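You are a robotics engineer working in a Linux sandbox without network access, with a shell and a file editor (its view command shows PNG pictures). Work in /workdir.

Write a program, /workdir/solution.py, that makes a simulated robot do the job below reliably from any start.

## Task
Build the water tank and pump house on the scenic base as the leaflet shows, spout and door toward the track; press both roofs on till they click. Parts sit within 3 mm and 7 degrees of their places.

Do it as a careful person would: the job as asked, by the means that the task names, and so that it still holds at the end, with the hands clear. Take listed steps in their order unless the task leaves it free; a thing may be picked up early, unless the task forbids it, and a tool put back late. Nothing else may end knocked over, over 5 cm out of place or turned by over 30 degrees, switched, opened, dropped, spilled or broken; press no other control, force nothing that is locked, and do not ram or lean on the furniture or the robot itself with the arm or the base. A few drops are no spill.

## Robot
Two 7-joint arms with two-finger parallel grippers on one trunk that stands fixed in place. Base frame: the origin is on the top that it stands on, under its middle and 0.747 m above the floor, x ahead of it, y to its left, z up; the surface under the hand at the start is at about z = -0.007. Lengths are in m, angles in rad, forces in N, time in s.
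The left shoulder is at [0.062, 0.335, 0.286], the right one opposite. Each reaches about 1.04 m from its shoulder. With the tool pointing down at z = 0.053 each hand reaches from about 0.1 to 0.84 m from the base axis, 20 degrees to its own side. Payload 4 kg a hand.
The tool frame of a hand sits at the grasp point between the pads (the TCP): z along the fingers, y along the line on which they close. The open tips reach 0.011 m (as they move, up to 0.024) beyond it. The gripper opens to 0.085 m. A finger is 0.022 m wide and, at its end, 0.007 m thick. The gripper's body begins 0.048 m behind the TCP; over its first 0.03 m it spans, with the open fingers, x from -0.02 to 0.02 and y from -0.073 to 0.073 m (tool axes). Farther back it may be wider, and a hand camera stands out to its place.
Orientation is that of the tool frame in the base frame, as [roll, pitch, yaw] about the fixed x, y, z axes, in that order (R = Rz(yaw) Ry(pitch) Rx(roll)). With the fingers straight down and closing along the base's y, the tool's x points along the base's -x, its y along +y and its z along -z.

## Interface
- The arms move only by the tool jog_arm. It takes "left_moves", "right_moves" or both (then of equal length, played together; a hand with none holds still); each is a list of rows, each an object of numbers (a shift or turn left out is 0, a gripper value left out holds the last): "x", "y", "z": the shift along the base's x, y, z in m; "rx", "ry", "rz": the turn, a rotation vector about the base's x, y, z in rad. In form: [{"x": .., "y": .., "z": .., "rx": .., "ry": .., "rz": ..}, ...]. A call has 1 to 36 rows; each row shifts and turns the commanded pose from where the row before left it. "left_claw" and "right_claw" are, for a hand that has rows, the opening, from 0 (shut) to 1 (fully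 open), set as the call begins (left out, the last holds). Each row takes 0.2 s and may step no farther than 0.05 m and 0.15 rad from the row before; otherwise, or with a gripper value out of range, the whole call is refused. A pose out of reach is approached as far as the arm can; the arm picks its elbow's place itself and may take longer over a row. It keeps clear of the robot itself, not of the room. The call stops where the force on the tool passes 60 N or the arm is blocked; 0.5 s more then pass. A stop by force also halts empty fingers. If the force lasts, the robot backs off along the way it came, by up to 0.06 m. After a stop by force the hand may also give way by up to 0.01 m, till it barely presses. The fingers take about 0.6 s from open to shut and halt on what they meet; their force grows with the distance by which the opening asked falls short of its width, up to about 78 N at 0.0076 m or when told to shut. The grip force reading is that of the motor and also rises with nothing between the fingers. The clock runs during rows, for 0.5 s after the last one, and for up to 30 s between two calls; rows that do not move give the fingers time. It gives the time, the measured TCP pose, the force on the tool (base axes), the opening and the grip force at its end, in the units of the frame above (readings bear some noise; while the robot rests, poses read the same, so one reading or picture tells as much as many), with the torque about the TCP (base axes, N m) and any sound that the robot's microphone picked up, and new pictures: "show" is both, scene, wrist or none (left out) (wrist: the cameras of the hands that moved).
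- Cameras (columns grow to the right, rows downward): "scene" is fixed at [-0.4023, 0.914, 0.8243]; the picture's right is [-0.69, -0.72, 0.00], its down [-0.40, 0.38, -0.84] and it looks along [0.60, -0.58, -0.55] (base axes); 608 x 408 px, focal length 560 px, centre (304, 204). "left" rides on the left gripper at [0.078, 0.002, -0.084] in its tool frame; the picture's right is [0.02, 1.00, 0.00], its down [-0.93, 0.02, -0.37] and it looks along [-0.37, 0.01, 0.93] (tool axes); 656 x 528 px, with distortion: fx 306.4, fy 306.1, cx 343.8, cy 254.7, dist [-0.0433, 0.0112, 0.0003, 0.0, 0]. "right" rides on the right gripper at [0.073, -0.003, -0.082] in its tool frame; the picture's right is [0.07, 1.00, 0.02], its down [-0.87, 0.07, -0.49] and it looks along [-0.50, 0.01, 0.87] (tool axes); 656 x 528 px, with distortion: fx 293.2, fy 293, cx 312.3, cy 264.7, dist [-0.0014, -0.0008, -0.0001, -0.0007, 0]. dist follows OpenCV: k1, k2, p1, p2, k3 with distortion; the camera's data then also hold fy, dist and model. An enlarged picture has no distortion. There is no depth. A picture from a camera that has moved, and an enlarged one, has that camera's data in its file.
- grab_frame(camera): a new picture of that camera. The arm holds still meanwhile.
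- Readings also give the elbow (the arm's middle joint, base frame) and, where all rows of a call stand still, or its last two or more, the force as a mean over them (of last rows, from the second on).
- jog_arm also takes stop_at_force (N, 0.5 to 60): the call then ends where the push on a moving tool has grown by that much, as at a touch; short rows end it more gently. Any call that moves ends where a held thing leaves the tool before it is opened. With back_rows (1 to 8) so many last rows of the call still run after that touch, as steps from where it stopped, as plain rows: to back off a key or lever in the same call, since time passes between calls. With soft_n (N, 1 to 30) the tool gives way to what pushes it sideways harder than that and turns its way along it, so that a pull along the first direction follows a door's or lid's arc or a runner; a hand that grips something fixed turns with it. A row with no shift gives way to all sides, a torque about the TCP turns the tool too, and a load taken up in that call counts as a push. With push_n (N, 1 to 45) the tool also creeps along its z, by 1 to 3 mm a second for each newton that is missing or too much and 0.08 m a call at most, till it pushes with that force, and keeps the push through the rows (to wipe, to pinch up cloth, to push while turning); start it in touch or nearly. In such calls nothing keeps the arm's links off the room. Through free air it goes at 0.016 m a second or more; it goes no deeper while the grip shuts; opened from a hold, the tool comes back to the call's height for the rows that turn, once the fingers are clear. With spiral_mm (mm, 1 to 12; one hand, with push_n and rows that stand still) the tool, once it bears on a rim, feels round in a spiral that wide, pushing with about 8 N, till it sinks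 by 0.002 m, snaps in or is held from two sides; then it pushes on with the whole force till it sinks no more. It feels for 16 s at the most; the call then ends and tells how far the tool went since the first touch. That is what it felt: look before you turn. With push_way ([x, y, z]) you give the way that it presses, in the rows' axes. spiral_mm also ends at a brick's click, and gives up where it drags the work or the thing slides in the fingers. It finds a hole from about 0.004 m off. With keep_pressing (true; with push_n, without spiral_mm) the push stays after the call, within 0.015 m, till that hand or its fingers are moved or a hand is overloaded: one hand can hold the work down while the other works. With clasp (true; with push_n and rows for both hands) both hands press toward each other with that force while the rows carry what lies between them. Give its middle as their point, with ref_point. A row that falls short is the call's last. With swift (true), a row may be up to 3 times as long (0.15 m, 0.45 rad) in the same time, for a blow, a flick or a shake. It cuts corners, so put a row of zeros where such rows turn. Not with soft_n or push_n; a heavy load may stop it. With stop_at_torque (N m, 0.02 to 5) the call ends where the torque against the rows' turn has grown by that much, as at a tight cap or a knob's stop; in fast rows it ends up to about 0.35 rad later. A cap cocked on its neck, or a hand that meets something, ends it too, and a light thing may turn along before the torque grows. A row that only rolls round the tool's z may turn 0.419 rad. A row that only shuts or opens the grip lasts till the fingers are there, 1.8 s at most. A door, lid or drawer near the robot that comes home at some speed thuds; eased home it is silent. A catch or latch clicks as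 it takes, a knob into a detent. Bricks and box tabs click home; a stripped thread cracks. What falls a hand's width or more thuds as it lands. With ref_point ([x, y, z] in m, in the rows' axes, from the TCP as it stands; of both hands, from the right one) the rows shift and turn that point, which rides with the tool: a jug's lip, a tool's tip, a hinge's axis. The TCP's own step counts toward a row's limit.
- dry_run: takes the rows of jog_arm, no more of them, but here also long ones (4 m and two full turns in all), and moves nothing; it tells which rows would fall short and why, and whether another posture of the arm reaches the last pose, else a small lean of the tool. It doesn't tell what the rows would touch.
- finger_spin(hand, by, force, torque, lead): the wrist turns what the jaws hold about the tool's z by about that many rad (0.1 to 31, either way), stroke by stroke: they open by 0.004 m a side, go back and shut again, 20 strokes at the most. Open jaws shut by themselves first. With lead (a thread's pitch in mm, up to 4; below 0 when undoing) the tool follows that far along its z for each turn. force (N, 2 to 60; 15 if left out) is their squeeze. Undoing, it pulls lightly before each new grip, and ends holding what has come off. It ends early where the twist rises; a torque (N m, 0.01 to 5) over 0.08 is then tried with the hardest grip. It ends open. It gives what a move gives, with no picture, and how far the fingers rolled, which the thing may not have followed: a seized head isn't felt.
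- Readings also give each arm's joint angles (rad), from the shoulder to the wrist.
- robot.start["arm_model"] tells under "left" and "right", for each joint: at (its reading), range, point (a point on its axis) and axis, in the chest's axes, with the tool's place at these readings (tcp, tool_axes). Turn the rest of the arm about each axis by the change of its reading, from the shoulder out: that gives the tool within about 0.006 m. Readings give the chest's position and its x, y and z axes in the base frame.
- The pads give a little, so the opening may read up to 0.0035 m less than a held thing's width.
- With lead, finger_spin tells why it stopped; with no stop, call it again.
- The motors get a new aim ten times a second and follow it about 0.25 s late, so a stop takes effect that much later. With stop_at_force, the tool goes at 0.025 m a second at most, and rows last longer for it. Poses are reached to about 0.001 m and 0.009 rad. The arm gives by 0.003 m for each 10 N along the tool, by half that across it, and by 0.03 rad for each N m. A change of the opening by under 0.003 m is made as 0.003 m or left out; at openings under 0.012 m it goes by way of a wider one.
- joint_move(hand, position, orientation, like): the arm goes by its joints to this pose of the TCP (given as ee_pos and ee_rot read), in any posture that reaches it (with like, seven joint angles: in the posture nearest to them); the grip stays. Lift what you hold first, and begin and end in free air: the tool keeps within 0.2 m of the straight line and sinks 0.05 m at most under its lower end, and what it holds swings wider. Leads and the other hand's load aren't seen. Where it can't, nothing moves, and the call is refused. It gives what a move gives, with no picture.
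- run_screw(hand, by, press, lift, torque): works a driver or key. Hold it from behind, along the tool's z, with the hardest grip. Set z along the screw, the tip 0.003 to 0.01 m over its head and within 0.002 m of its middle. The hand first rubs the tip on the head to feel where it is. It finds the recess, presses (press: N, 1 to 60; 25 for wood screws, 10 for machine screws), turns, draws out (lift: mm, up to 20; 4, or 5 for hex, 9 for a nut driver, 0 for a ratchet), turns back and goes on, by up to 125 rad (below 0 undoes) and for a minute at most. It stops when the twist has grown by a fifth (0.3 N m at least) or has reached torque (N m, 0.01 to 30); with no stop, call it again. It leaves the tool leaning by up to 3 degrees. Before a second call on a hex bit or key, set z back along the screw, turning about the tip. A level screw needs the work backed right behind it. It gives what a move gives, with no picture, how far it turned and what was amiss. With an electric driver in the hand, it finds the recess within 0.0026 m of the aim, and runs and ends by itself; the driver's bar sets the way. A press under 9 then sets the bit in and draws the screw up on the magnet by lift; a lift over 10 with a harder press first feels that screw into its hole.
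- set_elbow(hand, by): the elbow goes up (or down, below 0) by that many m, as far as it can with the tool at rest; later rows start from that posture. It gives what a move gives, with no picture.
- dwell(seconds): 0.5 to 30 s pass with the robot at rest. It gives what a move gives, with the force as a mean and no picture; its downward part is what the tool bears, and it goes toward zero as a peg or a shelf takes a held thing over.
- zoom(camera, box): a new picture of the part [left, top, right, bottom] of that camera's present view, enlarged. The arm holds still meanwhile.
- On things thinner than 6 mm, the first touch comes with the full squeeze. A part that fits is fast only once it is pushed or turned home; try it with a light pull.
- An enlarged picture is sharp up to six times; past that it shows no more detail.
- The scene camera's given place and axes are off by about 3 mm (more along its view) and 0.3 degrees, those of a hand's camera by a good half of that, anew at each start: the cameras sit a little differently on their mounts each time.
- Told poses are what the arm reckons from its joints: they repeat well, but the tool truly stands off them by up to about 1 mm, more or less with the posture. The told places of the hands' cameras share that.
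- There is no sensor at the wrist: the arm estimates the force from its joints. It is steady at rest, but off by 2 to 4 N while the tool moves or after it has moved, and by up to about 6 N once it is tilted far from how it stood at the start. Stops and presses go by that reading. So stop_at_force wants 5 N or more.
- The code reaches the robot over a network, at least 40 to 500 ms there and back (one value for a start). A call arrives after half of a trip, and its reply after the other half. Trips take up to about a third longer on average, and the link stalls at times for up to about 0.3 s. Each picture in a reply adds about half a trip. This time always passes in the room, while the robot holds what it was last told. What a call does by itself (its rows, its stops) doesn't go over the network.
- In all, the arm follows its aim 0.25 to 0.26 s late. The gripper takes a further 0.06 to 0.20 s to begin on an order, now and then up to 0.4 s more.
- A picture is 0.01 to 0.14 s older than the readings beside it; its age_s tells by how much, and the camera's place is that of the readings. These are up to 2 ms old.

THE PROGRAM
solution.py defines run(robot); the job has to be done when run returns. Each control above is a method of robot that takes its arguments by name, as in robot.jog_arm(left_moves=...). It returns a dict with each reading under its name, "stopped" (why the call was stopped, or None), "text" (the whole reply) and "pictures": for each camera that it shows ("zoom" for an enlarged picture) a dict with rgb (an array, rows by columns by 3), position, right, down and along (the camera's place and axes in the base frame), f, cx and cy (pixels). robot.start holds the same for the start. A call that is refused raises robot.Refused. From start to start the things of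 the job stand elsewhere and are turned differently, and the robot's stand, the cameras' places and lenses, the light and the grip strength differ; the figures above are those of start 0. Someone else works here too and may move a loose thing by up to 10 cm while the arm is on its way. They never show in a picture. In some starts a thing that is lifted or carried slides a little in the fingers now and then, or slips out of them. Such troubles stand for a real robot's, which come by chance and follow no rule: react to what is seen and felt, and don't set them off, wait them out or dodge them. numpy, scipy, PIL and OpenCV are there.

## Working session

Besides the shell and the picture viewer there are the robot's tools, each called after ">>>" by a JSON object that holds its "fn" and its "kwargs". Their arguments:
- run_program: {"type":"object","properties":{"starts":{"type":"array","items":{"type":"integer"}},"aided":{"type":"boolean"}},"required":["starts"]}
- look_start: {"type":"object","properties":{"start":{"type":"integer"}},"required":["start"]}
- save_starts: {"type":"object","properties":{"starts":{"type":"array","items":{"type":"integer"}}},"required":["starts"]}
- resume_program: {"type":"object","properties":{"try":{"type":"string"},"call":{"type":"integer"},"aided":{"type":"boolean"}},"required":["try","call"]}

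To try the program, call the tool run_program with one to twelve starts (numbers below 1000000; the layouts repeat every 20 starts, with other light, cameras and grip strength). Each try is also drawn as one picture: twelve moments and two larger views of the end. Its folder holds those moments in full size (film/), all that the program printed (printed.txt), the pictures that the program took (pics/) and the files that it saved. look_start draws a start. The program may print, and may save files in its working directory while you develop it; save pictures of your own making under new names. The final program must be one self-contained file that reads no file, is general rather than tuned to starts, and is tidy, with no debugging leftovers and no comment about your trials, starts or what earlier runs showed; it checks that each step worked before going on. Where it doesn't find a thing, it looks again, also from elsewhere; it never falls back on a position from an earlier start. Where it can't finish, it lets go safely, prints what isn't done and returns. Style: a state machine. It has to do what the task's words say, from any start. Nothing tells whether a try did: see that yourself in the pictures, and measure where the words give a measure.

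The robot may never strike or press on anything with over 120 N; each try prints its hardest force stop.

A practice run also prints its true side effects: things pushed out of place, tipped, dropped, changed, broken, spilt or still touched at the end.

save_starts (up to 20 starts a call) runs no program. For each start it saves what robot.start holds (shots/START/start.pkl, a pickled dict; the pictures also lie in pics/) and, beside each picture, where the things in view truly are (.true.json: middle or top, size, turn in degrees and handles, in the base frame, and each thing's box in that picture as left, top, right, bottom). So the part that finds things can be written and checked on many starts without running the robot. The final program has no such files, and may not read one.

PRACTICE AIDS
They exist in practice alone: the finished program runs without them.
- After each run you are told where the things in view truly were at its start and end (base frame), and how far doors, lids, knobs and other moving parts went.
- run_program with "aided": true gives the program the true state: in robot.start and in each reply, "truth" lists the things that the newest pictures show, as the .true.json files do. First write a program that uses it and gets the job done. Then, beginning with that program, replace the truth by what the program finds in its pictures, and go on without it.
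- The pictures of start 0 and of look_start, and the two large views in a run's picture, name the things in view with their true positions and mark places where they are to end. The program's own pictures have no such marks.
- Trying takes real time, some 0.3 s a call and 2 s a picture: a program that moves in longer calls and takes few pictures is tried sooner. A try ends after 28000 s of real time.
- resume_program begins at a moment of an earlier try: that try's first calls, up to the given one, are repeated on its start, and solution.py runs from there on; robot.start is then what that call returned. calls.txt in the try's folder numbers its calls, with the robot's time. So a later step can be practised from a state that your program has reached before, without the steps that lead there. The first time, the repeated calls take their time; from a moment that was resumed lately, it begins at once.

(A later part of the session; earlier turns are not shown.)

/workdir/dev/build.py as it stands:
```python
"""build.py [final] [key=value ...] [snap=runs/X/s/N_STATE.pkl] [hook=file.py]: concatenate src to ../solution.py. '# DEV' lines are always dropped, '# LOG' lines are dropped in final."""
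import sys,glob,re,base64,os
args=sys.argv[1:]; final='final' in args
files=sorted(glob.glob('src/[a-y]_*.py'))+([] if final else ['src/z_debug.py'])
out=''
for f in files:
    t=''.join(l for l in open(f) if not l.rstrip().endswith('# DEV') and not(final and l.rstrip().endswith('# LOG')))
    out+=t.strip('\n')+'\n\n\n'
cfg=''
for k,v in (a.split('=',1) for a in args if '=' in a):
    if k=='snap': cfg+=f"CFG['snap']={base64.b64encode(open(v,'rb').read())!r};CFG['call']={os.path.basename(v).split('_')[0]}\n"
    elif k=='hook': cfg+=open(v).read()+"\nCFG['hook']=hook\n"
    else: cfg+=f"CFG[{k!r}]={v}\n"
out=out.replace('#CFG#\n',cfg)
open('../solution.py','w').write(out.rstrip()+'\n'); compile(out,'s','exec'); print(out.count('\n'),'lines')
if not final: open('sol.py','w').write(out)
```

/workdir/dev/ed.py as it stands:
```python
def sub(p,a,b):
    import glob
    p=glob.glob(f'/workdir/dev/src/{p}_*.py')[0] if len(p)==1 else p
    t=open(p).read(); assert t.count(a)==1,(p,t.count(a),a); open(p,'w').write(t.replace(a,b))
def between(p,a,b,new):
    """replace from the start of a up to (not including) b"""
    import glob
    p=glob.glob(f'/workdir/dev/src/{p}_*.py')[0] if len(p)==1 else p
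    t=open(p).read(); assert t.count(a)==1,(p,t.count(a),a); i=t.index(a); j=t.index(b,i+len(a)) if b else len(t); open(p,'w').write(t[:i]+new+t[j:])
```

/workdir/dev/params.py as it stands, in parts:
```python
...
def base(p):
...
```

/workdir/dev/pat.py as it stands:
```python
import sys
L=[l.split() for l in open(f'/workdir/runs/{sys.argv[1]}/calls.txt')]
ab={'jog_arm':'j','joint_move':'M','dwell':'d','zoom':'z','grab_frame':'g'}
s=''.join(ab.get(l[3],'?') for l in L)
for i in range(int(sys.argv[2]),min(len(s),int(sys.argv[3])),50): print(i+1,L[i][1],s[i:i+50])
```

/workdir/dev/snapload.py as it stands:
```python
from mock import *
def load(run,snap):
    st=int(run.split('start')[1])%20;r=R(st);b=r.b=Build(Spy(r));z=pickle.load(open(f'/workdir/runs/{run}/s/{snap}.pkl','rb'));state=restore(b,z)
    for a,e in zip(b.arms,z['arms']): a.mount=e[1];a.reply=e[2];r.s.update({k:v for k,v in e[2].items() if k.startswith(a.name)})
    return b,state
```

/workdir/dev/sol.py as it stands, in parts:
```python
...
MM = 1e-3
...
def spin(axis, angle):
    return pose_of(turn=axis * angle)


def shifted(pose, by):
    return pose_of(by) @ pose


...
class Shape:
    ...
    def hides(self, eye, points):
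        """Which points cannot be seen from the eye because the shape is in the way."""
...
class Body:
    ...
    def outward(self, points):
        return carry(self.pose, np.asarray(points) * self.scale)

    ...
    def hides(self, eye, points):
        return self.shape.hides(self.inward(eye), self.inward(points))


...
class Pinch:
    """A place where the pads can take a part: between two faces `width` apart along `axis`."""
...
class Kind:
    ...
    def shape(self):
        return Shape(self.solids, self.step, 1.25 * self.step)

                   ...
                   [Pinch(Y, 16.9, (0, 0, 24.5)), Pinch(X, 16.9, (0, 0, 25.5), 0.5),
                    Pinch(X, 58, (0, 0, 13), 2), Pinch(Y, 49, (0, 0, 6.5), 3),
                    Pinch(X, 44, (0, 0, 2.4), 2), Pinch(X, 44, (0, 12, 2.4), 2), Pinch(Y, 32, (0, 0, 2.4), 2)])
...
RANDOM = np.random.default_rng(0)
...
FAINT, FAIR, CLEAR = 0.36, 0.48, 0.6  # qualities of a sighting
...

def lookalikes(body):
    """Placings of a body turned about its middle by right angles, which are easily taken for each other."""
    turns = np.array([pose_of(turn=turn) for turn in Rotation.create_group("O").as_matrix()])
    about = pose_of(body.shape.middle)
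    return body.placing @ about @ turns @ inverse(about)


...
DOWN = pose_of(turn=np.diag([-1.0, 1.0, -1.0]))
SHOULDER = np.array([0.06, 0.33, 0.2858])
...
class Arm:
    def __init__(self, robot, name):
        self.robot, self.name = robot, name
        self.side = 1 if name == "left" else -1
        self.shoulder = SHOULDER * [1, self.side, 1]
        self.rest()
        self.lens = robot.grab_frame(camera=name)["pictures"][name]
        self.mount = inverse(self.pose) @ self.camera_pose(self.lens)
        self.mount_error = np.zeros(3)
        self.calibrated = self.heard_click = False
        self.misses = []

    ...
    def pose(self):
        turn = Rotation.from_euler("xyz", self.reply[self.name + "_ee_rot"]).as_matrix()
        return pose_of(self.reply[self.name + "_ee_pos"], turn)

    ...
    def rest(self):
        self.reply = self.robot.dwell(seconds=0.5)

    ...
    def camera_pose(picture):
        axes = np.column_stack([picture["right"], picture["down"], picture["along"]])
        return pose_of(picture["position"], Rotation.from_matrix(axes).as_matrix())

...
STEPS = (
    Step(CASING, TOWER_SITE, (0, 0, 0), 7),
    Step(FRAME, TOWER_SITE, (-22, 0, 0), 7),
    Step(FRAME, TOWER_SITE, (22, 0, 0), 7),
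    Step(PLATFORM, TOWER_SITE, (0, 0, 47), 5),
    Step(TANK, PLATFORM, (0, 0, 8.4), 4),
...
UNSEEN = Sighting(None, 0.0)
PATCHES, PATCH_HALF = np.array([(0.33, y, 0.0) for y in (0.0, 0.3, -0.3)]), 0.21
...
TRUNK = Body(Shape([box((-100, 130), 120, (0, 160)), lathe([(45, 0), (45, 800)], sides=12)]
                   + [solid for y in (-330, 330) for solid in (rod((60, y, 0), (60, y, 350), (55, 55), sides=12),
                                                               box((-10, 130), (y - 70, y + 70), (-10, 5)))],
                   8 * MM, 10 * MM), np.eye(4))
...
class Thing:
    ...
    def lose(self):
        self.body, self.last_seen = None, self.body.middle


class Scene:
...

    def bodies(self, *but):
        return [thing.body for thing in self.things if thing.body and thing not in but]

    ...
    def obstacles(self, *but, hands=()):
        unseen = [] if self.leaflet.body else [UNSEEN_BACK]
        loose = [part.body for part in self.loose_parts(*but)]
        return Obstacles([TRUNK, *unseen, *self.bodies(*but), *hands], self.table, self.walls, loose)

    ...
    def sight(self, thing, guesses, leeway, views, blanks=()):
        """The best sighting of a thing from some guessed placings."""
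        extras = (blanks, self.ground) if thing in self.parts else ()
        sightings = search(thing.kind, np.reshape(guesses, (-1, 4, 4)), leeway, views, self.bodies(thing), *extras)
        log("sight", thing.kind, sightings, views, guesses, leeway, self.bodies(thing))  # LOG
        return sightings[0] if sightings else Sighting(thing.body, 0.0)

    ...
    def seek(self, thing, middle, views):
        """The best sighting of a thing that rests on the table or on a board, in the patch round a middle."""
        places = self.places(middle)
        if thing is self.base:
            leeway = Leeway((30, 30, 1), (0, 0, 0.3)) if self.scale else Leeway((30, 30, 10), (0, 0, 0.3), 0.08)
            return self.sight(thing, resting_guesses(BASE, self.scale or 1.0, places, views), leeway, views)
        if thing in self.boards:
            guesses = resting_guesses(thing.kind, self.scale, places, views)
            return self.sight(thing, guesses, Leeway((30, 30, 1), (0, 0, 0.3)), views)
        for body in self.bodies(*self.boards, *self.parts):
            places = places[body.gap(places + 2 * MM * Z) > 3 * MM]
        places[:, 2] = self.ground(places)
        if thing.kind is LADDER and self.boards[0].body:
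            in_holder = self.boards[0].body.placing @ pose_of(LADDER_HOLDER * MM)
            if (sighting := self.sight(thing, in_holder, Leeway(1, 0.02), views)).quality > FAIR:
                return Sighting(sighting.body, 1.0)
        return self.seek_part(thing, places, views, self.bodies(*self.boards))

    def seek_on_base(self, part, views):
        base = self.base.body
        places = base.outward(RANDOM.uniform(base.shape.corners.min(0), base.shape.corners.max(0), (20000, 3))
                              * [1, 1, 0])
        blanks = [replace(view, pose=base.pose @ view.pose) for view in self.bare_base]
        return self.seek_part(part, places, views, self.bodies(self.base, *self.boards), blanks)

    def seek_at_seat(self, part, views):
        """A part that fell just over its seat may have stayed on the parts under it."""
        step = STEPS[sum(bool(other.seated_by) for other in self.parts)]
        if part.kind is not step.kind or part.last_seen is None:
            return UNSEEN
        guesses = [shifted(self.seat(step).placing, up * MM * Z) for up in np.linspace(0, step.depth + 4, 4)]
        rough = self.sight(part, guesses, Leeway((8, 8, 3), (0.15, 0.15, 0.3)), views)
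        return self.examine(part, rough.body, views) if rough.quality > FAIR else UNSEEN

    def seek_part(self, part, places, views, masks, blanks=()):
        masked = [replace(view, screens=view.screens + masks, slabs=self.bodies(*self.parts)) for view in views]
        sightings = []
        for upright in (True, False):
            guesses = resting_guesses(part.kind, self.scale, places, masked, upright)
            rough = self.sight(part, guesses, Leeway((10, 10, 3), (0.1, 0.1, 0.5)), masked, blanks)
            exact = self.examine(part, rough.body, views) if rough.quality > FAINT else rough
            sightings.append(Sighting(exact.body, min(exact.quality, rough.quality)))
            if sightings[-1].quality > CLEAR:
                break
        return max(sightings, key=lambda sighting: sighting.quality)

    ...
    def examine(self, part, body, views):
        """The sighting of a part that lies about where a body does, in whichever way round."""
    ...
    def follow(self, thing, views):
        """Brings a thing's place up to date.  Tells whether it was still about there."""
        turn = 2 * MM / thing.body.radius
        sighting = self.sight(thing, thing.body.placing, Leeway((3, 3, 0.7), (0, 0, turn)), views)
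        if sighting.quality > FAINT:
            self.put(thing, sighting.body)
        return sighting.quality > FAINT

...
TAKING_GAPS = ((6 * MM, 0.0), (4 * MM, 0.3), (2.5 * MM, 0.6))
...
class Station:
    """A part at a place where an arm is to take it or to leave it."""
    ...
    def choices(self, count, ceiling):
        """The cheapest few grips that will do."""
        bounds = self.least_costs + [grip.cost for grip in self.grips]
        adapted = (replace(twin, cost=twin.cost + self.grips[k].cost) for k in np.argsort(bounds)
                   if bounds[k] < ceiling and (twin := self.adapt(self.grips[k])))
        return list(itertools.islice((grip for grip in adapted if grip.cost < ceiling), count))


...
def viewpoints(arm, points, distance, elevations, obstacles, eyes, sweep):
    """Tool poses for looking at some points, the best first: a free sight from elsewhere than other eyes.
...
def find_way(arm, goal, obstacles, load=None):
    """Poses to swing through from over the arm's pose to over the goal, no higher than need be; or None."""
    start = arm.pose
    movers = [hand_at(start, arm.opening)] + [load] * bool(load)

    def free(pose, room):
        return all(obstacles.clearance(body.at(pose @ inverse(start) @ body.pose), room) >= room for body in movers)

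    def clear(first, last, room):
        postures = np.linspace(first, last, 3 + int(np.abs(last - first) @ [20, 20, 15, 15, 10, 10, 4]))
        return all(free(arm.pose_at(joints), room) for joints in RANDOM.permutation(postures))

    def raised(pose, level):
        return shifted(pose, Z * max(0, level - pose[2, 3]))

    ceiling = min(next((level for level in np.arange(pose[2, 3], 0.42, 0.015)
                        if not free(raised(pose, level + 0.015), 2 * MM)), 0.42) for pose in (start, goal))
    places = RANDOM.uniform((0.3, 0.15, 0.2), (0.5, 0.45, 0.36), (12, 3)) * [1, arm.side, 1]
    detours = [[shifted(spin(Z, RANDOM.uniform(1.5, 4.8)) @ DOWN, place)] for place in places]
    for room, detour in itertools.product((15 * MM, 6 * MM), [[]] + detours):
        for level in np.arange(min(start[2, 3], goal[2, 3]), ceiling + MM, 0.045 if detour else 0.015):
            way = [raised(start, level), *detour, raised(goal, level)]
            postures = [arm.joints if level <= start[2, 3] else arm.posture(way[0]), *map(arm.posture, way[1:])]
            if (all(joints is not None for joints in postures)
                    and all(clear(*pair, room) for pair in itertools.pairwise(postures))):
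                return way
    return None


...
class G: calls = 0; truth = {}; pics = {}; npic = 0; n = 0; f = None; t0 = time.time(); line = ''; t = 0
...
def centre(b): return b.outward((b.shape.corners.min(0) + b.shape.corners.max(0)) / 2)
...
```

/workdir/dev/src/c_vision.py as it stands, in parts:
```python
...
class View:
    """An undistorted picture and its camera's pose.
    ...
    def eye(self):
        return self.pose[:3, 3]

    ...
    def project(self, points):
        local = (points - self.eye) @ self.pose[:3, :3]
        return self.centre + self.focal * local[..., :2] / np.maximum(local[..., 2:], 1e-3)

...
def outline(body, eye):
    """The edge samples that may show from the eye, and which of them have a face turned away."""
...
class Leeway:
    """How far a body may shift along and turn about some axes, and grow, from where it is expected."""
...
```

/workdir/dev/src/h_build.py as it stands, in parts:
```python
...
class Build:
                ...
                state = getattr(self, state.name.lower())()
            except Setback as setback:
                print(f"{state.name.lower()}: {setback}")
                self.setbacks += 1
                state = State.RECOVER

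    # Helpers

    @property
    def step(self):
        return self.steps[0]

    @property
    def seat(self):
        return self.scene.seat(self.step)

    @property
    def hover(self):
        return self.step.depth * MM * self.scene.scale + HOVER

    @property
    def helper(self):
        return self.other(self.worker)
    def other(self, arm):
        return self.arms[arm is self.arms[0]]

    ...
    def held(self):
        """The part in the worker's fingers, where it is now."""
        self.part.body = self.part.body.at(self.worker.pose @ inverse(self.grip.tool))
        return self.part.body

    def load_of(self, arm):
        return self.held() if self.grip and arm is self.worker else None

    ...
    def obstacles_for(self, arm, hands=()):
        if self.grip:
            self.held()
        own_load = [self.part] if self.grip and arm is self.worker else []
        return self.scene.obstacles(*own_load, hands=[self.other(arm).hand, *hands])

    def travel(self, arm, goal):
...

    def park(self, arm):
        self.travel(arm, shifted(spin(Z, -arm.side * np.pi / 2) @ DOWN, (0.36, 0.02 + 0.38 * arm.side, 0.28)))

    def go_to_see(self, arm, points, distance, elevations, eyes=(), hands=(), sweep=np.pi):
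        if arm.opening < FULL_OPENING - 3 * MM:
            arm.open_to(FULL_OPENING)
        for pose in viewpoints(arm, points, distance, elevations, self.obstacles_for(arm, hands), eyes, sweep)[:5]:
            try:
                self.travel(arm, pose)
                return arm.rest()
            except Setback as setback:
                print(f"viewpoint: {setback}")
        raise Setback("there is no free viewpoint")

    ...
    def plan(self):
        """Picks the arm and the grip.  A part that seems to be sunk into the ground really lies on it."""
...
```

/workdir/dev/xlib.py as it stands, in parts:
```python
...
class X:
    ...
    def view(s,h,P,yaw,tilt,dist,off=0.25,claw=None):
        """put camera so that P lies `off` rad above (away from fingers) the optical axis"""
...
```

View /tmp/o.png

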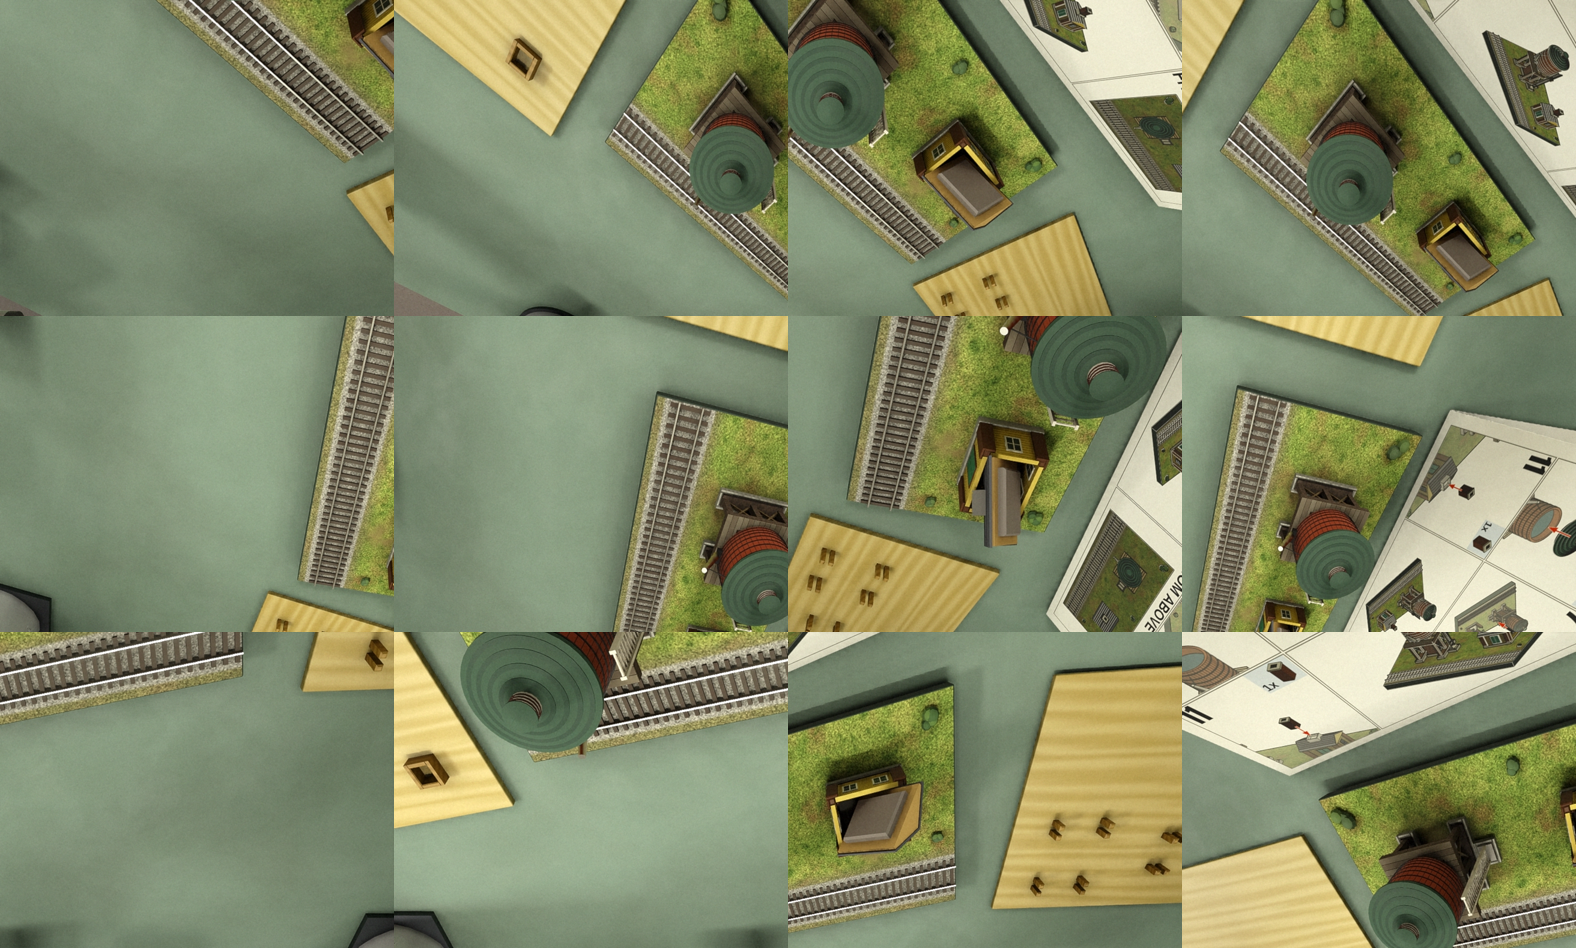

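```bash
cd /workdir/dev; cat mock.py | head -60; ls ../runs/034_start2003/s | sort -n | tail -24 | tr '\n' ' '
```

```text
"""Logic test: fake vision and a robot that goes where it is told."""
import sys,pickle,json,glob,os,numpy as np
import sol; from sol import *
SC=json.load(open('scales.json'))
def truth_bodies(st):
    T={}
    for f in glob.glob(f'/workdir/shots/{st}/pics/*.true.json'):
        for t in json.load(open(f))['things']: T[t['name'],tuple(t['centre'])]=t
    out=[]
    for t in T.values():
        k=ALLK[TN.get(t['name'],t['name'])];s=1 if k is LEAFLET else SC[st];P=spin(Z,np.radians(t['yaw']))
        P[:3,3]=t['centre']-P[:3,:3]@(k.shape.corners.min(0)+k.shape.corners.max(0))/2*s;out.append((k,Body(k.shape,P,s)))
    return out
class R:
    class Refused(Exception):pass
    def __init__(s,st): s.start=pickle.load(open(f'/workdir/shots/{st}/start.pkl','rb')); s.s={k:v for k,v in s.start.items() if k not in('pictures','arm_model')}
    def dwell(s,seconds): return dict(s.s)
    def grab_frame(s,camera): return {'pictures':s.start['pictures']}
    def zoom(s,camera,box):
        a=s.b.arms[camera=='right'];C=a.pose@a.mount
        return {'pictures':{'zoom':dict(s.start['pictures'][camera],position=C[:3,3],right=C[:3,0],down=C[:3,1],along=C[:3,2])}}
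    def joint_move(s,hand,position,orientation,like): s.s.update({hand+'_ee_pos':position,hand+'_ee_rot':orientation,hand+'_joint angles':like});return dict(s.s)
    def jog_arm(s,**k):
        h='left' if 'left_moves' in k else 'right';a=s.b.arms[h=='right'];P=a.pose
        for r in k[h+'_moves']: P=pose_of(P[:3,3]+[r['x'],r['y'],r['z']],pose_of(turn=[r['rx'],r['ry'],r['rz']])[:3,:3]@P[:3,:3])
        s.s[h+'_ee_pos']=P[:3,3];s.s[h+'_ee_rot']=Rotation.from_matrix(P[:3,:3]).as_euler('xyz')
        if a.posture(P) is not None: s.s[h+'_joint angles']=a.posture(P)
        else:
            j=next((j for j in(a.posture(P@spin(Z,q)) for q in(.7,-.7)) if j is not None),None)
            if j is None: print('jog to no posture',P[:3,3]*1e3)
            else: s.s[h+'_joint angles']=j
        if h+'_claw' in k:
            w=k[h+'_claw']*.085;fr=sys._getframe(4)
            if fr.f_code.co_name=='grasp' and w<fr.f_locals['grip'].width: w=fr.f_locals['grip'].width
            s.s[h+'_width']=w
        return dict(s.s,text='',**({'heard':'snap'} if sys._getframe(3).f_code.co_name=='nudge' else {}))
def mock(st,alter=None):
    tb=truth_bodies(st);r=R(st);b=r.b=Build(Spy(r))
    if alter: alter(tb)
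    def seek(self,thing,*a):
        for e in tb:
            if e[0] is thing.kind: tb.remove(e);return Sighting(e[1],.8)
        return Sighting(None,0)
    Scene.seek=Scene.seek_on_base=Scene.seek_at_seat=seek;Scene.seek_leaflet=lambda s,v:seek(s,s.leaflet);Scene.examine=lambda self,p,body,v:Sighting(body,.8)
    B=next(b for k,b in tb if k is BASE);n,e=B.pose[:3,1],B.pose[:3,0];sol.find_walls=lambda v:((n,n@B.middle+.335),(e,e@B.middle+.575))
    sol.search=lambda kind,g,*a,**k:[Sighting(Body.placed(kind.shape,g[0]),.8)]
    b.run()
if __name__=='__main__':
    os.makedirs('/tmp/mock/m',exist_ok=True);os.makedirs('/tmp/mock/s',exist_ok=True);os.chdir('/tmp/mock');G.f=open('log.txt','w')
    import io,contextlib,collections
    for st in map(int,sys.argv[1:]):
        t=time.time();o=io.StringIO();G.f=open(f'log{st}.txt','w')
        with contextlib.redirect_stdout(o):
            try: mock(st)
            except KeyboardInterrupt: print('STOP')
        print(st,'%.0fs'%(time.time()-t),len(truth_bodies(st)),'; '.join(f'{n}x {l}'.replace('1x The water tank and the pump house are built.','OK') for l,n in collections.Counter(o.getvalue().splitlines()).items()),[l[4:-1] for l in open(f'log{st}.txt') if l[:7] in('  # l c','  # r c') and float(l[7:].split()[0])>5],flush=True)
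512_CHECK.pkl 516_CHOOSE.pkl 516_INSPECT.pkl 525_PLAN.pkl 525_TAKE.pkl 534_CARRY.pkl 540_ALIGN.pkl 545_INSERT.pkl 546_PRESS.pkl 551_RELEASE.pkl 553_CHECK.pkl 557_CHOOSE.pkl 557_PLUMB.pkl 565_CHOOSE.pkl 565_INSPECT.pkl 573_PLAN.pkl 573_TAKE.pkl 582_CARRY.pkl 588_ALIGN.pkl 598_INSERT.pkl 600_RELEASE.pkl 602_CHECK.pkl 606_CHOOSE.pkl 606_FINISH.pkl 
```

```bash
cd /workdir/dev; cat > askew.py <<'E'
from snapload import *
from PIL import Image
def pics(run,nums):
    out=[]
    for n in nums:
        p=f'/workdir/runs/{run}/pics/{n:03d}_zoom';j=json.load(open(p+'.json'))
        out.append(View(np.array(Image.open(p+'.png').convert('RGB')),Arm.camera_pose(j),j['f'],np.array([j['cx'],j['cy']])-.5))
    return out
def show(views,bodies,size=130):
    im=Image.new('RGB',(390*len(views),390))
    for k,v in enumerate(views):
        c=v.project(bodies[0].middle)-size/2*1.5;z=390/size/1.5
        a=np.array(Image.fromarray(v.rgb).transform((390,390),Image.AFFINE,(1/z,0,c[0],0,1/z,c[1]),Image.BICUBIC))
        for b in bodies:
            i,_=outline(b,v.eye);P=b.outward(b.shape.edge_point[i]);P=P[~b.hides(v.eye,P)]
            for x,y in (v.project(P)+.5-c)*z: cv2.circle(a,(int(x),int(y)),1,(255,0,255),-1)
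        im.paste(Image.fromarray(a),(390*k,0))
    im.save('/tmp/o.png')
def scene():
    b,_=load('034_start2003','540_ALIGN');b.held();b.part.lose();b.grip=None
    V=pics('039_start6003',[712,713,714,715,718,719,720,721,724,725,726,727]);b.scene.follow(b.scene.base,V)
    return b,V
if __name__=='__main__':
    b,V=scene();S=b.scene;seat=b.seat;part=b.part
    for n in (30000,30000,30000,80000,80000):
        t=time.time()
        P=np.tile(np.eye(4),(n,1,1));P[:,:3,:3]=Rotation.random(n,random_state=RANDOM).as_matrix()*S.scale
        P[:,:3,3]=seat.middle+RANDOM.normal(size=(n,3))*.012-P[:,:3,:3]@seat.shape.middle
        r=S.sight(part,P,Leeway(8,.3),V);e=S.examine(part,r.body,V)
        print(n,'%.0fs %.2f %.2f'%(time.time()-t,r.quality,e.quality),centre(e.body)*1e3,e.body.pose[2,:3]*10)
        if e.quality>.5: best=e
    show([V[2],V[6],V[10]],[e.body])
E
python build.py limit=6000; ./py askew.py
```

```text
2363 lines
30000 6s 0.75 0.75 [421.5 -50.3  62.6] [ 7.   6.4 -3.3]
30000 6s 0.75 0.75 [421.5 -50.3  62.6] [ 7.   6.4 -3.3]
30000 6s 0.75 0.75 [421.5 -50.3  62.6] [ 7.   6.4 -3.3]
80000 6s 0.74 0.75 [421.6 -50.3  62.6] [ 7.   6.4 -3.3]
80000 6s 0.75 0.75 [421.5 -50.4  62.6] [ 7.   6.4 -3.3]
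```

View /tmp/o.png

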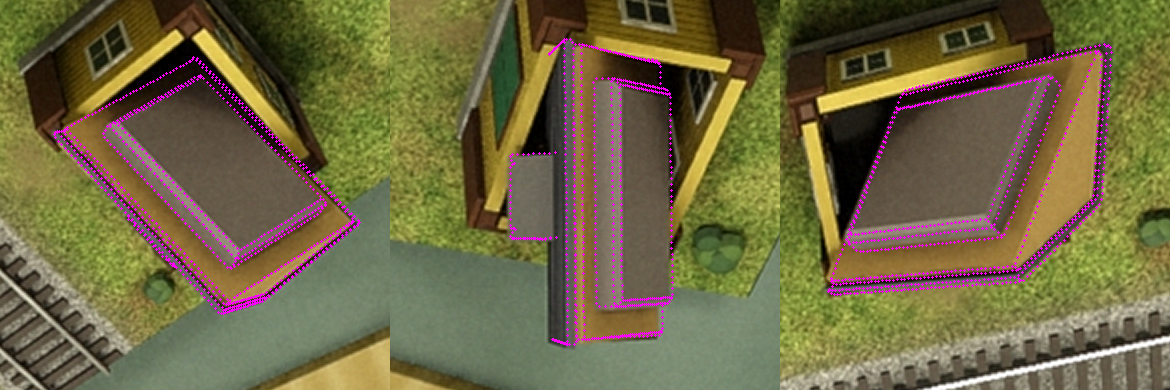

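```bash
cd /workdir/dev; python - <<'E'
from ed import *
between('f',"    def seek_at_seat(self, part, views):","    def seek_part(",'''    def seek_at_seat(self, part, views):
        """A part that fell just over its seat may have stayed on the parts under it, upright or askew."""
        step = STEPS[sum(bool(other.seated_by) for other in self.parts)]
        if part.kind is not step.kind or part.last_seen is None:
            return UNSEEN
        upright = [shifted(self.seat(step).placing, up * MM * Z) for up in np.linspace(0, step.depth + 4, 4)]
        rough = self.sight(part, upright, Leeway((8, 8, 3), (0.15, 0.15, 0.3)), views)
        if rough.quality < CLEAR:
            askew = self.sight(part, tumbled_guesses(self.seat(step)), Leeway(8, 0.3), views, self.blanks)
            rough = max(rough, askew, key=lambda sighting: sighting.quality)
        return self.examine(part, rough.body, views) if rough.quality > FAIR else UNSEEN

''')
sub('f','''        blanks = [replace(view, pose=base.pose @ view.pose) for view in self.bare_base]
        return self.seek_part(part, places, views, self.bodies(self.base, *self.boards), blanks)
''','''        return self.seek_part(part, places, views, self.bodies(self.base, *self.boards), self.blanks)
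''')
sub('f','''    def bodies(self, *but):
''','''    @property
    def blanks(self):
        """The first views of the bare base, moved along with it."""
        return [replace(view, pose=self.base.body.pose @ view.pose) for view in self.bare_base]

    def bodies(self, *but):
''')
sub('f',"        for body in self.bodies(*self.boards, *self.parts):\n","        for body in (TRUNK, *self.bodies(*self.boards, *self.parts)):\n")
sub('d','''def lookalikes(body):''','''def tumbled_guesses(body, count=40000):
    """Placings near a body's own, turned every way."""
    placings = np.tile(np.eye(4), (count, 1, 1))
    placings[:, :3, :3] = Rotation.random(count, random_state=RANDOM).as_matrix() * body.scale
    placings[:, :3, 3] = RANDOM.normal(body.middle, 14 * MM, (count, 3)) - placings[:, :3, :3] @ body.shape.middle
    return placings


def lookalikes(body):''')
sub('b',"Pinch(X, 58, (0, 0, 13), 2), Pinch(Y, 49, (0, 0, 6.5), 3),","Pinch(X, 58, (0, 0, 13), 2), Pinch(Y, 49, (0, 0, 6.5), 3), Pinch(Z, 25.7, (0, 0, 12.85), 3),")
sub('g','''    detours = [[shifted(spin(Z, RANDOM.uniform(1.5, 4.8)) @ DOWN, place)] for place in places]
''','''    detours = [[shifted(pose, by * arm.side * Y)] for by in (0.08, 0.16) for pose in (start, goal)]
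    detours += [[shifted(spin(Z, RANDOM.uniform(1.5, 4.8)) @ DOWN, place)] for place in places]
''')
sub('g',"            way = [raised(start, level), *detour, raised(goal, level)]\n","            way = [raised(pose, level) for pose in (start, *detour, goal)]\n")
sub('e',"        self.shoulder = SHOULDER * [1, self.side, 1]\n","        self.shoulder = SHOULDER * [1, self.side, 1]\n        self.parking = shifted(spin(Z, -self.side * np.pi / 2) @ DOWN, (0.36, 0.02 + 0.38 * self.side, 0.28))\n")
between('h',"    def park(self, arm):","    def go_to_see",'''    def park(self, arm):
        """Takes a hand to its own side of the table.  If there is no way, the other one goes first."""
        if not find_way(arm, arm.parking, self.obstacles_for(arm), self.load_of(arm)):
            self.travel(self.other(arm), self.other(arm).parking)
        self.travel(arm, arm.parking)

''')
sub('h','''        for pose in viewpoints(arm, points, distance, elevations, self.obstacles_for(arm, hands), eyes, sweep)[:5]:
            try:
                self.travel(arm, pose)
                return arm.rest()
            except Setback as setback:
                print(f"viewpoint: {setback}")
''','''        for angles in (elevations, (0.55, 0.85, 1.15)):
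            for pose in viewpoints(arm, points, distance, angles, self.obstacles_for(arm, hands), eyes, sweep)[:5]:
                try:
                    self.travel(arm, pose)
                    return arm.rest()
                except Setback as setback:
                    print(f"viewpoint: {setback}")
''')
E
python build.py limit=6000; cat > /tmp/a.py <<'E'
from askew import *
b,_=load('034_start2008','160_INSPECT');L,R_=b.arms;t=time.time()
w=find_way(R_,R_.parking,b.obstacles_for(R_));print([p[:3,3]*1e3 for p in w],time.time()-t)
b,V=scene();S=b.scene
V2=pics('039_start6003',[int(p.split('/')[-1][:3]) for p in sorted(glob.glob('/workdir/runs/039_start6003/pics/7[3-4]?_zoom.png'))][:12])
for n in (1,2):
    r=S.seek(b.part,PATCHES[n],V2);print(n,r.quality,r.body and r.body.middle*1e3)
r=S.seek_at_seat(b.part,V);print(r.quality);b.part.body=r.body;b.chosen=None;t=time.time()
print(b.plan(),G.line,time.time()-t)
E
./py /tmp/a.py
```

```text
2384 lines
[array([195.3, -38.2, 210.5]), array([ 195.3, -118.2,  210.5]), array([ 360., -360.,  280.])] 0.47449421882629395
1 0.02 [124.1 109.7   7. ]
2 0.4110402343855738 [ 542.4 -113.1   16.9]
0.7421546925155855
State.MAKE_ROOM  69.21771717071533
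```

```bash
cd /workdir/dev; python - <<'E'
from ed import *
sub('b',"Pinch(X, 58, (0, 0, 13), 2), Pinch(Y, 49, (0, 0, 6.5), 3), Pinch(Z, 25.7, (0, 0, 12.85), 3),","Pinch(X, 58, (0, 0, 13), 2), Pinch(Y, 49, (0, 0, 6.5), 3),\n                    Pinch(Z, 25.7, (0, 5, 12.85), 3), Pinch(Z, 20.5, (18, 0, 10.25), 4),")
E
python build.py limit=6000; cat > /tmp/a.py <<'E'
from askew import *
b,V=scene();S=b.scene
r=S.seek_at_seat(b.part,V);print(r.quality);b.part.body=r.body;b.chosen=None;t=time.time()
for a in b.arms:
    g=Station(a,b.part.kind,r.body,S.obstacles(b.part),TAKING_GAPS).choices(60,45)
    print(a.name,len(g),sorted((round(float(x.cost),1),round(x.width*1e3)) for x in g)[:8],time.time()-t)
print(b.plan(),G.line,time.time()-t)
E
./py /tmp/a.py
```

```text
2385 lines
0.7527200828475855
left 60 [(5.9, 21), (5.9, 21), (6.1, 21), (6.1, 21), (6.3, 21), (6.5, 21), (6.9, 21), (7.0, 21)] 11.905451536178589
right 60 [(5.9, 21), (6.0, 21), (6.0, 21), (6.0, 21), (6.0, 21), (6.1, 21), (6.1, 21), (6.3, 21)] 22.614264965057373
State.TAKE  | r c11.2 w21+12 z10 o19 t90 HANDOVER 41.732072830200195
```

```bash
cd /workdir/dev; python - <<'E'
import pickle,numpy as np
z=pickle.load(open('../runs/034_start2003/s/540_ALIGN.pkl','rb'))
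z['state']='PREPARE';z['grip']=z['chosen']=None
p=z['things'][z['part']];z['things'][z['part']]=(None,p[0][1][:3,3].copy(),None)
z['arms']=[(np.zeros(3),)+a[1:] for a in z['arms']]
pickle.dump(z,open('/tmp/658_PREPARE.pkl','wb'))
E
sed -n 654,660p ../runs/039_start6003/calls.txt | tr '\n' ';'; python build.py limit=6000 snap=/tmp/658_PREPARE.pkl verbose=1; python pat.py 039_start6018 400 630
```

```text
654 1289.2 s zoom;655 1289.4 s zoom;656 1293.6 s jog_arm;657 1294.7 s dwell;658 1297.0 s jog_arm;659 1305.3 s joint_move;660 1307.1 s joint_move;2387 lines
401 775.7 jjjdjdjjMdzzzzMdzzzzMdzzzzMdzMdzzMdzjjjjdjMMddzzjd
451 874.1 zzjjjjjdzzMjMdzMdzzMdzjjjjdjMMddzzjdzzjjjjjdzzMjjM
501 978.1 dzMdzzMdzjjjjdjMMddzzjdzzjjjjjdzzMjMdzMdzzMdzjjjjd
551 1063.1 jMMddzzjdzzjjjjjjjjjjjjjjjdzzMMdjMdzzMMdzMdzzMdzjj
601 1161.9 jjdjMMddzzjdzzjjjjjdzzMM
```

>>> {"fn": "resume_program", "kwargs": {"try": "039_start6003", "call": 658, "aided": true}}

```text
start 6003: the program ran to its end; ended at 1677 s after 160 calls; force stops 0; side effects: none; picture: runs/040_start6003/film.png
truly, at the start (base frame, m): scenic base middle [0.388, 0.025, 0.024], turned -78.0 degrees; red pipe casing middle [0.214, 0.413, 0.027], turned 17.0 degrees; timber frame middle [0.233, 0.39, 0.028], turned 103.0 degrees; timber frame middle [0.243, 0.34, 0.028], turned 102.0 degrees; tank platform middle [0.347, 0.444, 0.006], turned -157.0 degrees; water tank middle [0.364, 0.331, 0.026], turned 56.0 degrees; white model ladder middle [0.268, 0.226, 0.052], turned -78.0 degrees; door wall middle [0.4, -0.222, 0.019], turned -29.0 degrees; two-window wall middle [0.35, -0.224, 0.019], turned 171.0 degrees; end wall middle [0.378, -0.304, 0.019], turned 102.0 degrees; end wall middle [0.387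, -0.339, 0.019], turned -125.0 degrees; brick chimney middle [0.477, -0.359, 0.013], turned -20.0 degrees; round green roof middle [0.362, 0.253, 0.017], turned 108.0 degrees; grey gabled roof middle [0.471, -0.204, 0.014], turned -152.0 degrees; water stop leaflet middle [0.602, 0.029, 0.128], turned -74.0 degrees; water tank parts board middle [0.296, 0.312, 0.003], turned -78.0 degrees
truly, at the end (base frame, m): scenic base middle [0.389, 0.025, 0.024], turned -78.0 degrees; red pipe casing middle [0.389, 0.089, 0.041], turned 13.0 degrees; timber frame middle [0.394, 0.067, 0.042], turned -78.0 degrees; timber frame middle [0.384, 0.11, 0.042], turned 102.0 degrees; tank platform middle [0.389, 0.088, 0.069], turned 102.0 degrees; water tank middle [0.38, 0.086, 0.095], turned -78.0 degrees; white model ladder middle [0.398, 0.051, 0.066], turned -77.0 degrees; door wall middle [0.406, -0.046, 0.033], turned 102.0 degrees; two-window wall middle [0.443, -0.038, 0.033], turned -78.0 degrees; end wall middle [0.419, -0.018, 0.033], turned -167.0 degrees; end wall middle [0.43, -0.066, 0.033], turned -168.0 degrees; brick chimney middle [0.424, -0.042, 0.079], turned 13.0 degrees; round green roof middle [0.389, 0.088, 0.129], turned 91.0 degrees; grey gabled roof middle [0.424, -0.042, 0.06], turned 103.0 degrees; pump house parts board middle [0.413, -0.27, 0.006], turned -89.0 degrees; water tank parts board middle [0.295, 0.312, 0.003], turned -78.0 degrees
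gabled roof | r c11.2 w21+12 z10 o19 t90 HANDOVER | miss 2.3 | short 1.6 | press 11.8 0.4 [-0.5  0. ] | check q0.87 [ 0.1 -0.1  0.1] 0.2
chimney | lean 0.9 | r c0.1 w13+12 z11 o0 t0 | miss 1.6 | short 0.1 | check q0.74 [0.2 0.1 0.1] 0.9
The water tank and the pump house are built.
real 414 s, cpu 70 s, 39 pictures, 252 MB
```

```bash
cd /workdir; cat > solution.py <<'E'
def run(robot):
    print([l for l in robot.start["text"].splitlines() if not l.startswith(("left","chest","right_j","right_el","right j"))][:10])
E
cp solution.py dev/probe.py; awk '{d=$2-p; p=$2; if ($4=="jog_arm" && NR>395 && NR<412) printf "%s:%.1f ",$1,d}' runs/039_start6018/calls.txt; echo; python dev/pat.py 039_start6018 0 400
```

```text
400:2.0 401:1.6 402:2.2 403:1.2 405:1.5 407:4.1 408:1.6 
1 1.1 dgdgjjMjdzMjdzMdzMdzMdzMjMdzzzzMdzzzzMdzzzzMdzMdzz
51 114.1 zzMdzzzzMdzzzzMjMdzzzzMdzzzzMdzzzzMMdzMdzzMdzjjjjd
101 210.5 jjMMddzzjdzzjjjjjdzzMjMdzMdzzMdzjjjjdjjMMddzzjdzzj
151 303.9 jjjjdzzMjMdzMdzzMdzjjjjdjjMMddzzjdzzjjjjjdzzMjMdzM
201 386.4 dzzMdzjjjjdjjMMddzzjdzzjjjjjdzzMjMdzMdzzMdzjjjjdjj
251 471.5 MMddzzjdzzjjjjjdzzMjMdzMdzzMdzjjjjdjjMMddzzjdzzjjj
301 550.0 jjjjdzzMjMdMdzzMMdzMdzzMdzjjjjdjjMMddzzjdzzjjjjjdz
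351 660.5 zMMdzMdzzMdzjjjjdjMjMddzzjdzzjjjjjdzzMjMdzMdzzMdzj
```

>>> {"fn": "resume_program", "kwargs": {"try": "039_start6018", "call": 407, "aided": false}}

```text
start 6018: the program ran to its end; ended at 787 s after 0 calls; force stops 0; side effects: none; picture: runs/041_start6018/film.png
truly, at the start (base frame, m): scenic base middle [0.362, 0.032, 0.019], turned -83.0 degrees; red pipe casing middle [0.236, 0.32, 0.023], turned -76.0 degrees; timber frame middle [0.237, 0.408, 0.023], turned 97.0 degrees; timber frame middle [0.243, 0.358, 0.023], turned 97.0 degrees; tank platform middle [0.347, 0.421, 0.003], turned -79.0 degrees; water tank middle [0.367, 0.233, 0.021], turned -36.0 degrees; white model ladder middle [0.259, 0.24, 0.048], turned -83.0 degrees; door wall middle [0.322, -0.221, 0.015], turned -23.0 degrees; two-window wall middle [0.383, -0.207, 0.015], turned 80.0 degrees; end wall middle [0.342, -0.311, 0.015], turned 174.0 degrees; end wall middle [0.329, -0.349, 0.015], turned 118.0 degrees; brick chimney middle [0.414, -0.345, 0.008], turned 70.0 degrees; round green roof middle [0.333, 0.321, 0.012], turned -47.0 degrees; grey gabled roof middle [0.434, -0.18, 0.01], turned -84.0 degrees; water stop leaflet middle [0.58, 0.156, 0.123], turned -81.0 degrees; pump house parts board middle [0.38, -0.264, 0.002], turned -84.0 degrees
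truly, at the end (base frame, m): scenic base middle [0.362, 0.032, 0.019], turned -83.0 degrees; red pipe casing middle [0.369, 0.096, 0.037], turned -82.0 degrees; timber frame middle [0.371, 0.074, 0.037], turned -83.0 degrees; timber frame middle [0.365, 0.119, 0.037], turned -83.0 degrees; tank platform middle [0.368, 0.096, 0.065], turned -82.0 degrees; water tank middle [0.359, 0.095, 0.092], turned -82.0 degrees; white model ladder middle [0.373, 0.058, 0.062], turned -82.0 degrees; door wall middle [0.373, -0.041, 0.029], turned 97.0 degrees; two-window wall middle [0.382, -0.207, 0.015], turned 81.0 degrees; end wall middle [0.342, -0.311, 0.015], turned 174.0 degrees; brick chimney middle [0.414, -0.345, 0.008], turned 70.0 degrees; round green roof middle [0.368, 0.096, 0.126], turned -81.0 degrees; grey gabled roof middle [0.434, -0.18, 0.01], turned -84.0 degrees; pump house parts board middle [0.38, -0.264, 0.002], turned -84.0 degrees; water tank parts board middle [0.294, 0.325, -0.002], turned -83.0 degrees; water stop leaflet middle [0.58, 0.156, 0.123], turned -81.0 degrees
['t: 787.0', 'right_ee_pos: [0.3818, -0.2059, 0.205]', 'right_ee_rot: [-3.14, -0.007, 1.416]', 'right_force: [-0.6, -0.9, 0.3]', 'right_moment: [-0.03, -0.17, -0.02]', 'right_width: 0.0', 'right_grasp_force: 22.8']
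```

```bash
cd /workdir; awk '{d=$2-p; p=$2; if (($4=="jog_arm"||$4=="joint_move") && NR>430) printf "%s%s:%.1f ",$1,($4=="jog_arm"?"":"M"),d}' runs/039_start6018/calls.txt
```

```text
434M:9.8 437:2.1 438:1.7 439:2.2 440:1.1 442:2.3 443M:2.5 444M:11.4 449:6.1 453:1.9 454:7.1 455:1.3 456:1.9 457:1.3 461M:12.4 462:1.3 463M:3.6 466M:5.0 470M:5.8 473:1.7 474:1.7 475:2.4 476:1.2 478:2.2 479M:2.8 480M:4.0 485:6.4 489:2.0 490:7.0 491:1.4 492:1.8 493:1.3 497M:4.7 498:1.3 499:1.5 500M:4.4 503M:3.0 507M:3.1 510:1.8 511:1.7 512:2.4 513:1.1 515:2.3 516M:2.8 517M:4.0 522:5.9 526:1.9 527:7.2 528:1.4 529:1.8 530:1.3 534M:4.9 535:1.2 536M:2.5 539M:3.6 543M:5.0 546:1.5 547:1.7 548:2.4 549:1.6 551:2.3 552M:2.2 553M:3.4 558:6.5 562:1.9 563:2.2 564:0.8 565:0.9 566:0.8 567:0.9 568:0.9 569:0.8 570:0.9 571:0.8 572:0.9 573:0.8 574:2.0 575:1.9 576:1.3 580M:8.9 581M:11.4 583:1.2 584M:4.6 588M:13.2 589M:4.2 592M:3.4 596M:3.4 599:1.6 600:1.7 601:2.4 602:1.6 604:2.3 605M:2.8 606M:3.9 611:5.2 615:1.7 616:2.4 617:1.1 618:1.8 619:1.2 623M:4.6 624M:3.5 
```

>>> {"fn": "resume_program", "kwargs": {"try": "039_start6018", "call": 560, "aided": false}}

```text
start 6018: the program ran to its end; ended at 1079 s after 0 calls; force stops 0; side effects: house roof is still touched; picture: runs/042_start6018/film.png
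truly, at the start (base frame, m): scenic base middle [0.362, 0.032, 0.019], turned -83.0 degrees; red pipe casing middle [0.236, 0.32, 0.023], turned -76.0 degrees; timber frame middle [0.237, 0.408, 0.023], turned 97.0 degrees; timber frame middle [0.243, 0.358, 0.023], turned 97.0 degrees; tank platform middle [0.347, 0.421, 0.003], turned -79.0 degrees; water tank middle [0.367, 0.233, 0.021], turned -36.0 degrees; white model ladder middle [0.259, 0.24, 0.048], turned -83.0 degrees; door wall middle [0.322, -0.221, 0.015], turned -23.0 degrees; two-window wall middle [0.383, -0.207, 0.015], turned 80.0 degrees; end wall middle [0.342, -0.311, 0.015], turned 174.0 degrees; end wall middle [0.329, -0.349, 0.015], turned 118.0 degrees; brick chimney middle [0.414, -0.345, 0.008], turned 70.0 degrees; round green roof middle [0.333, 0.321, 0.012], turned -47.0 degrees; grey gabled roof middle [0.434, -0.18, 0.01], turned -84.0 degrees; water stop leaflet middle [0.58, 0.156, 0.123], turned -81.0 degrees; pump house parts board middle [0.38, -0.264, 0.002], turned -84.0 degrees
truly, at the end (base frame, m): scenic base middle [0.362, 0.032, 0.019], turned -83.0 degrees; red pipe casing middle [0.369, 0.096, 0.037], turned -83.0 degrees; timber frame middle [0.371, 0.074, 0.037], turned -83.0 degrees; timber frame middle [0.365, 0.119, 0.037], turned -83.0 degrees; tank platform middle [0.368, 0.096, 0.065], turned -82.0 degrees; water tank middle [0.359, 0.095, 0.092], turned -82.0 degrees; white model ladder middle [0.373, 0.058, 0.062], turned -82.0 degrees; door wall middle [0.373, -0.041, 0.029], turned 97.0 degrees; two-window wall middle [0.411, -0.036, 0.029], turned 97.0 degrees; end wall middle [0.389, -0.014, 0.029], turned -172.0 degrees; round green roof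 middle [0.368, 0.096, 0.126], turned -81.0 degrees; grey gabled roof middle [0.393, -0.038, 0.066], turned -83.0 degrees; water stop leaflet middle [0.58, 0.156, 0.123], turned -81.0 degrees; pump house parts board middle [0.381, -0.264, 0.002], turned -84.0 degrees; water tank parts board middle [0.294, 0.325, -0.002], turned -83.0 degrees; locomotive chassis middle [0.213, 0.068, -0.27], turned -90.0 degrees
['3.13 times; it has an f, cx and cy of its own']
```

>>> {"fn": "resume_program", "kwargs": {"try": "039_start6018", "call": 574, "aided": false}}

```text
start 6018: the program ran to its end; ended at 1094 s after 0 calls; force stops 0; side effects: the hand isn't clear of wall door; picture: runs/043_start6018/film.png
truly, at the start (base frame, m): scenic base middle [0.362, 0.032, 0.019], turned -83.0 degrees; red pipe casing middle [0.236, 0.32, 0.023], turned -76.0 degrees; timber frame middle [0.237, 0.408, 0.023], turned 97.0 degrees; timber frame middle [0.243, 0.358, 0.023], turned 97.0 degrees; tank platform middle [0.347, 0.421, 0.003], turned -79.0 degrees; water tank middle [0.367, 0.233, 0.021], turned -36.0 degrees; white model ladder middle [0.259, 0.24, 0.048], turned -83.0 degrees; door wall middle [0.322, -0.221, 0.015], turned -23.0 degrees; two-window wall middle [0.383, -0.207, 0.015], turned 80.0 degrees; end wall middle [0.342, -0.311, 0.015], turned 174.0 degrees; end wall middle [0.329, -0.349, 0.015], turned 118.0 degrees; brick chimney middle [0.414, -0.345, 0.008], turned 70.0 degrees; round green roof middle [0.333, 0.321, 0.012], turned -47.0 degrees; grey gabled roof middle [0.434, -0.18, 0.01], turned -84.0 degrees; water stop leaflet middle [0.58, 0.156, 0.123], turned -81.0 degrees; pump house parts board middle [0.38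, -0.264, 0.002], turned -84.0 degrees
truly, at the end (base frame, m): scenic base middle [0.362, 0.032, 0.019], turned -83.0 degrees; red pipe casing middle [0.369, 0.096, 0.037], turned -82.0 degrees; timber frame middle [0.371, 0.074, 0.037], turned -83.0 degrees; timber frame middle [0.365, 0.119, 0.037], turned -83.0 degrees; tank platform middle [0.368, 0.096, 0.065], turned -82.0 degrees; water tank middle [0.359, 0.095, 0.092], turned -82.0 degrees; white model ladder middle [0.373, 0.058, 0.062], turned -82.0 degrees; door wall middle [0.373, -0.041, 0.029], turned 97.0 degrees; two-window wall middle [0.411, -0.036, 0.029], turned 97.0 degrees; end wall middle [0.389, -0.014, 0.029], turned -172.0 degrees; round green roof middle [0.368, 0.096, 0.126], turned -81.0 degrees; grey gabled roof middle [0.392, -0.038, 0.057], turned -83.0 degrees; water stop leaflet middle [0.58, 0.156, 0.123], turned -81.0 degrees; pump house parts board middle [0.381, -0.264, 0.002], turned -84.0 degrees; water tank parts board middle [0.294, 0.325, -0.002], turned -83.0 degrees; locomotive chassis middle [0.213, 0.068, -0.27], turned -90.0 degrees
['t: 1093.6', 'right_ee_pos: [0.3922, -0.0385, 0.0878]', 'right_ee_rot: [-3.138, 0.0, 1.698]', 'right_force: [-0.5, 0.8, 2.9]', 'right_mean force: [-0.58, 0.59, 3.08]', 'right_moment: [-0.17, -0.2, -0.12]', 'right_width: 0.0217', 'right_grasp_force: 0.1']
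```

```bash
cd /workdir; awk '{d=$2-p; p=$2; if ($4=="jog_arm" && NR>90 && NR<400) printf "%s:%.1f ",$1,d}' runs/039_start6018/calls.txt
```

```text
96:1.6 97:1.6 98:2.2 99:1.8 101:2.3 102:1.3 109:3.9 113:1.9 114:2.6 115:1.5 116:1.9 117:1.2 122:1.3 133:1.8 134:1.6 135:2.4 136:2.1 138:2.2 139:2.1 146:4.7 150:2.0 151:2.7 152:1.2 153:1.9 154:0.8 159:1.0 170:1.5 171:1.6 172:2.4 173:1.7 175:2.3 176:2.6 183:4.7 187:1.9 188:2.6 189:1.1 190:1.8 191:0.9 196:1.2 207:1.7 208:1.6 209:2.3 210:1.6 212:2.2 213:2.0 220:2.6 224:1.8 225:2.3 226:1.2 227:1.9 228:0.8 233:1.1 244:1.6 245:1.6 246:2.4 247:1.7 249:2.3 250:2.5 257:2.6 261:2.0 262:2.0 263:1.1 264:2.0 265:0.9 270:1.1 281:1.7 282:1.5 283:2.5 284:1.5 286:2.2 287:3.9 294:3.0 298:1.7 299:2.7 300:0.8 301:0.9 302:1.6 303:1.9 304:1.3 309:1.3 327:1.8 328:1.6 329:2.3 330:1.6 332:2.2 333:4.4 340:7.4 344:1.8 345:2.4 346:1.6 347:1.9 348:1.1 363:1.8 364:1.6 365:2.3 366:1.2 368:2.2 370:1.3 376:6.6 380:1.7 381:7.8 382:1.3 383:1.9 384:1.2 389:1.2 
```

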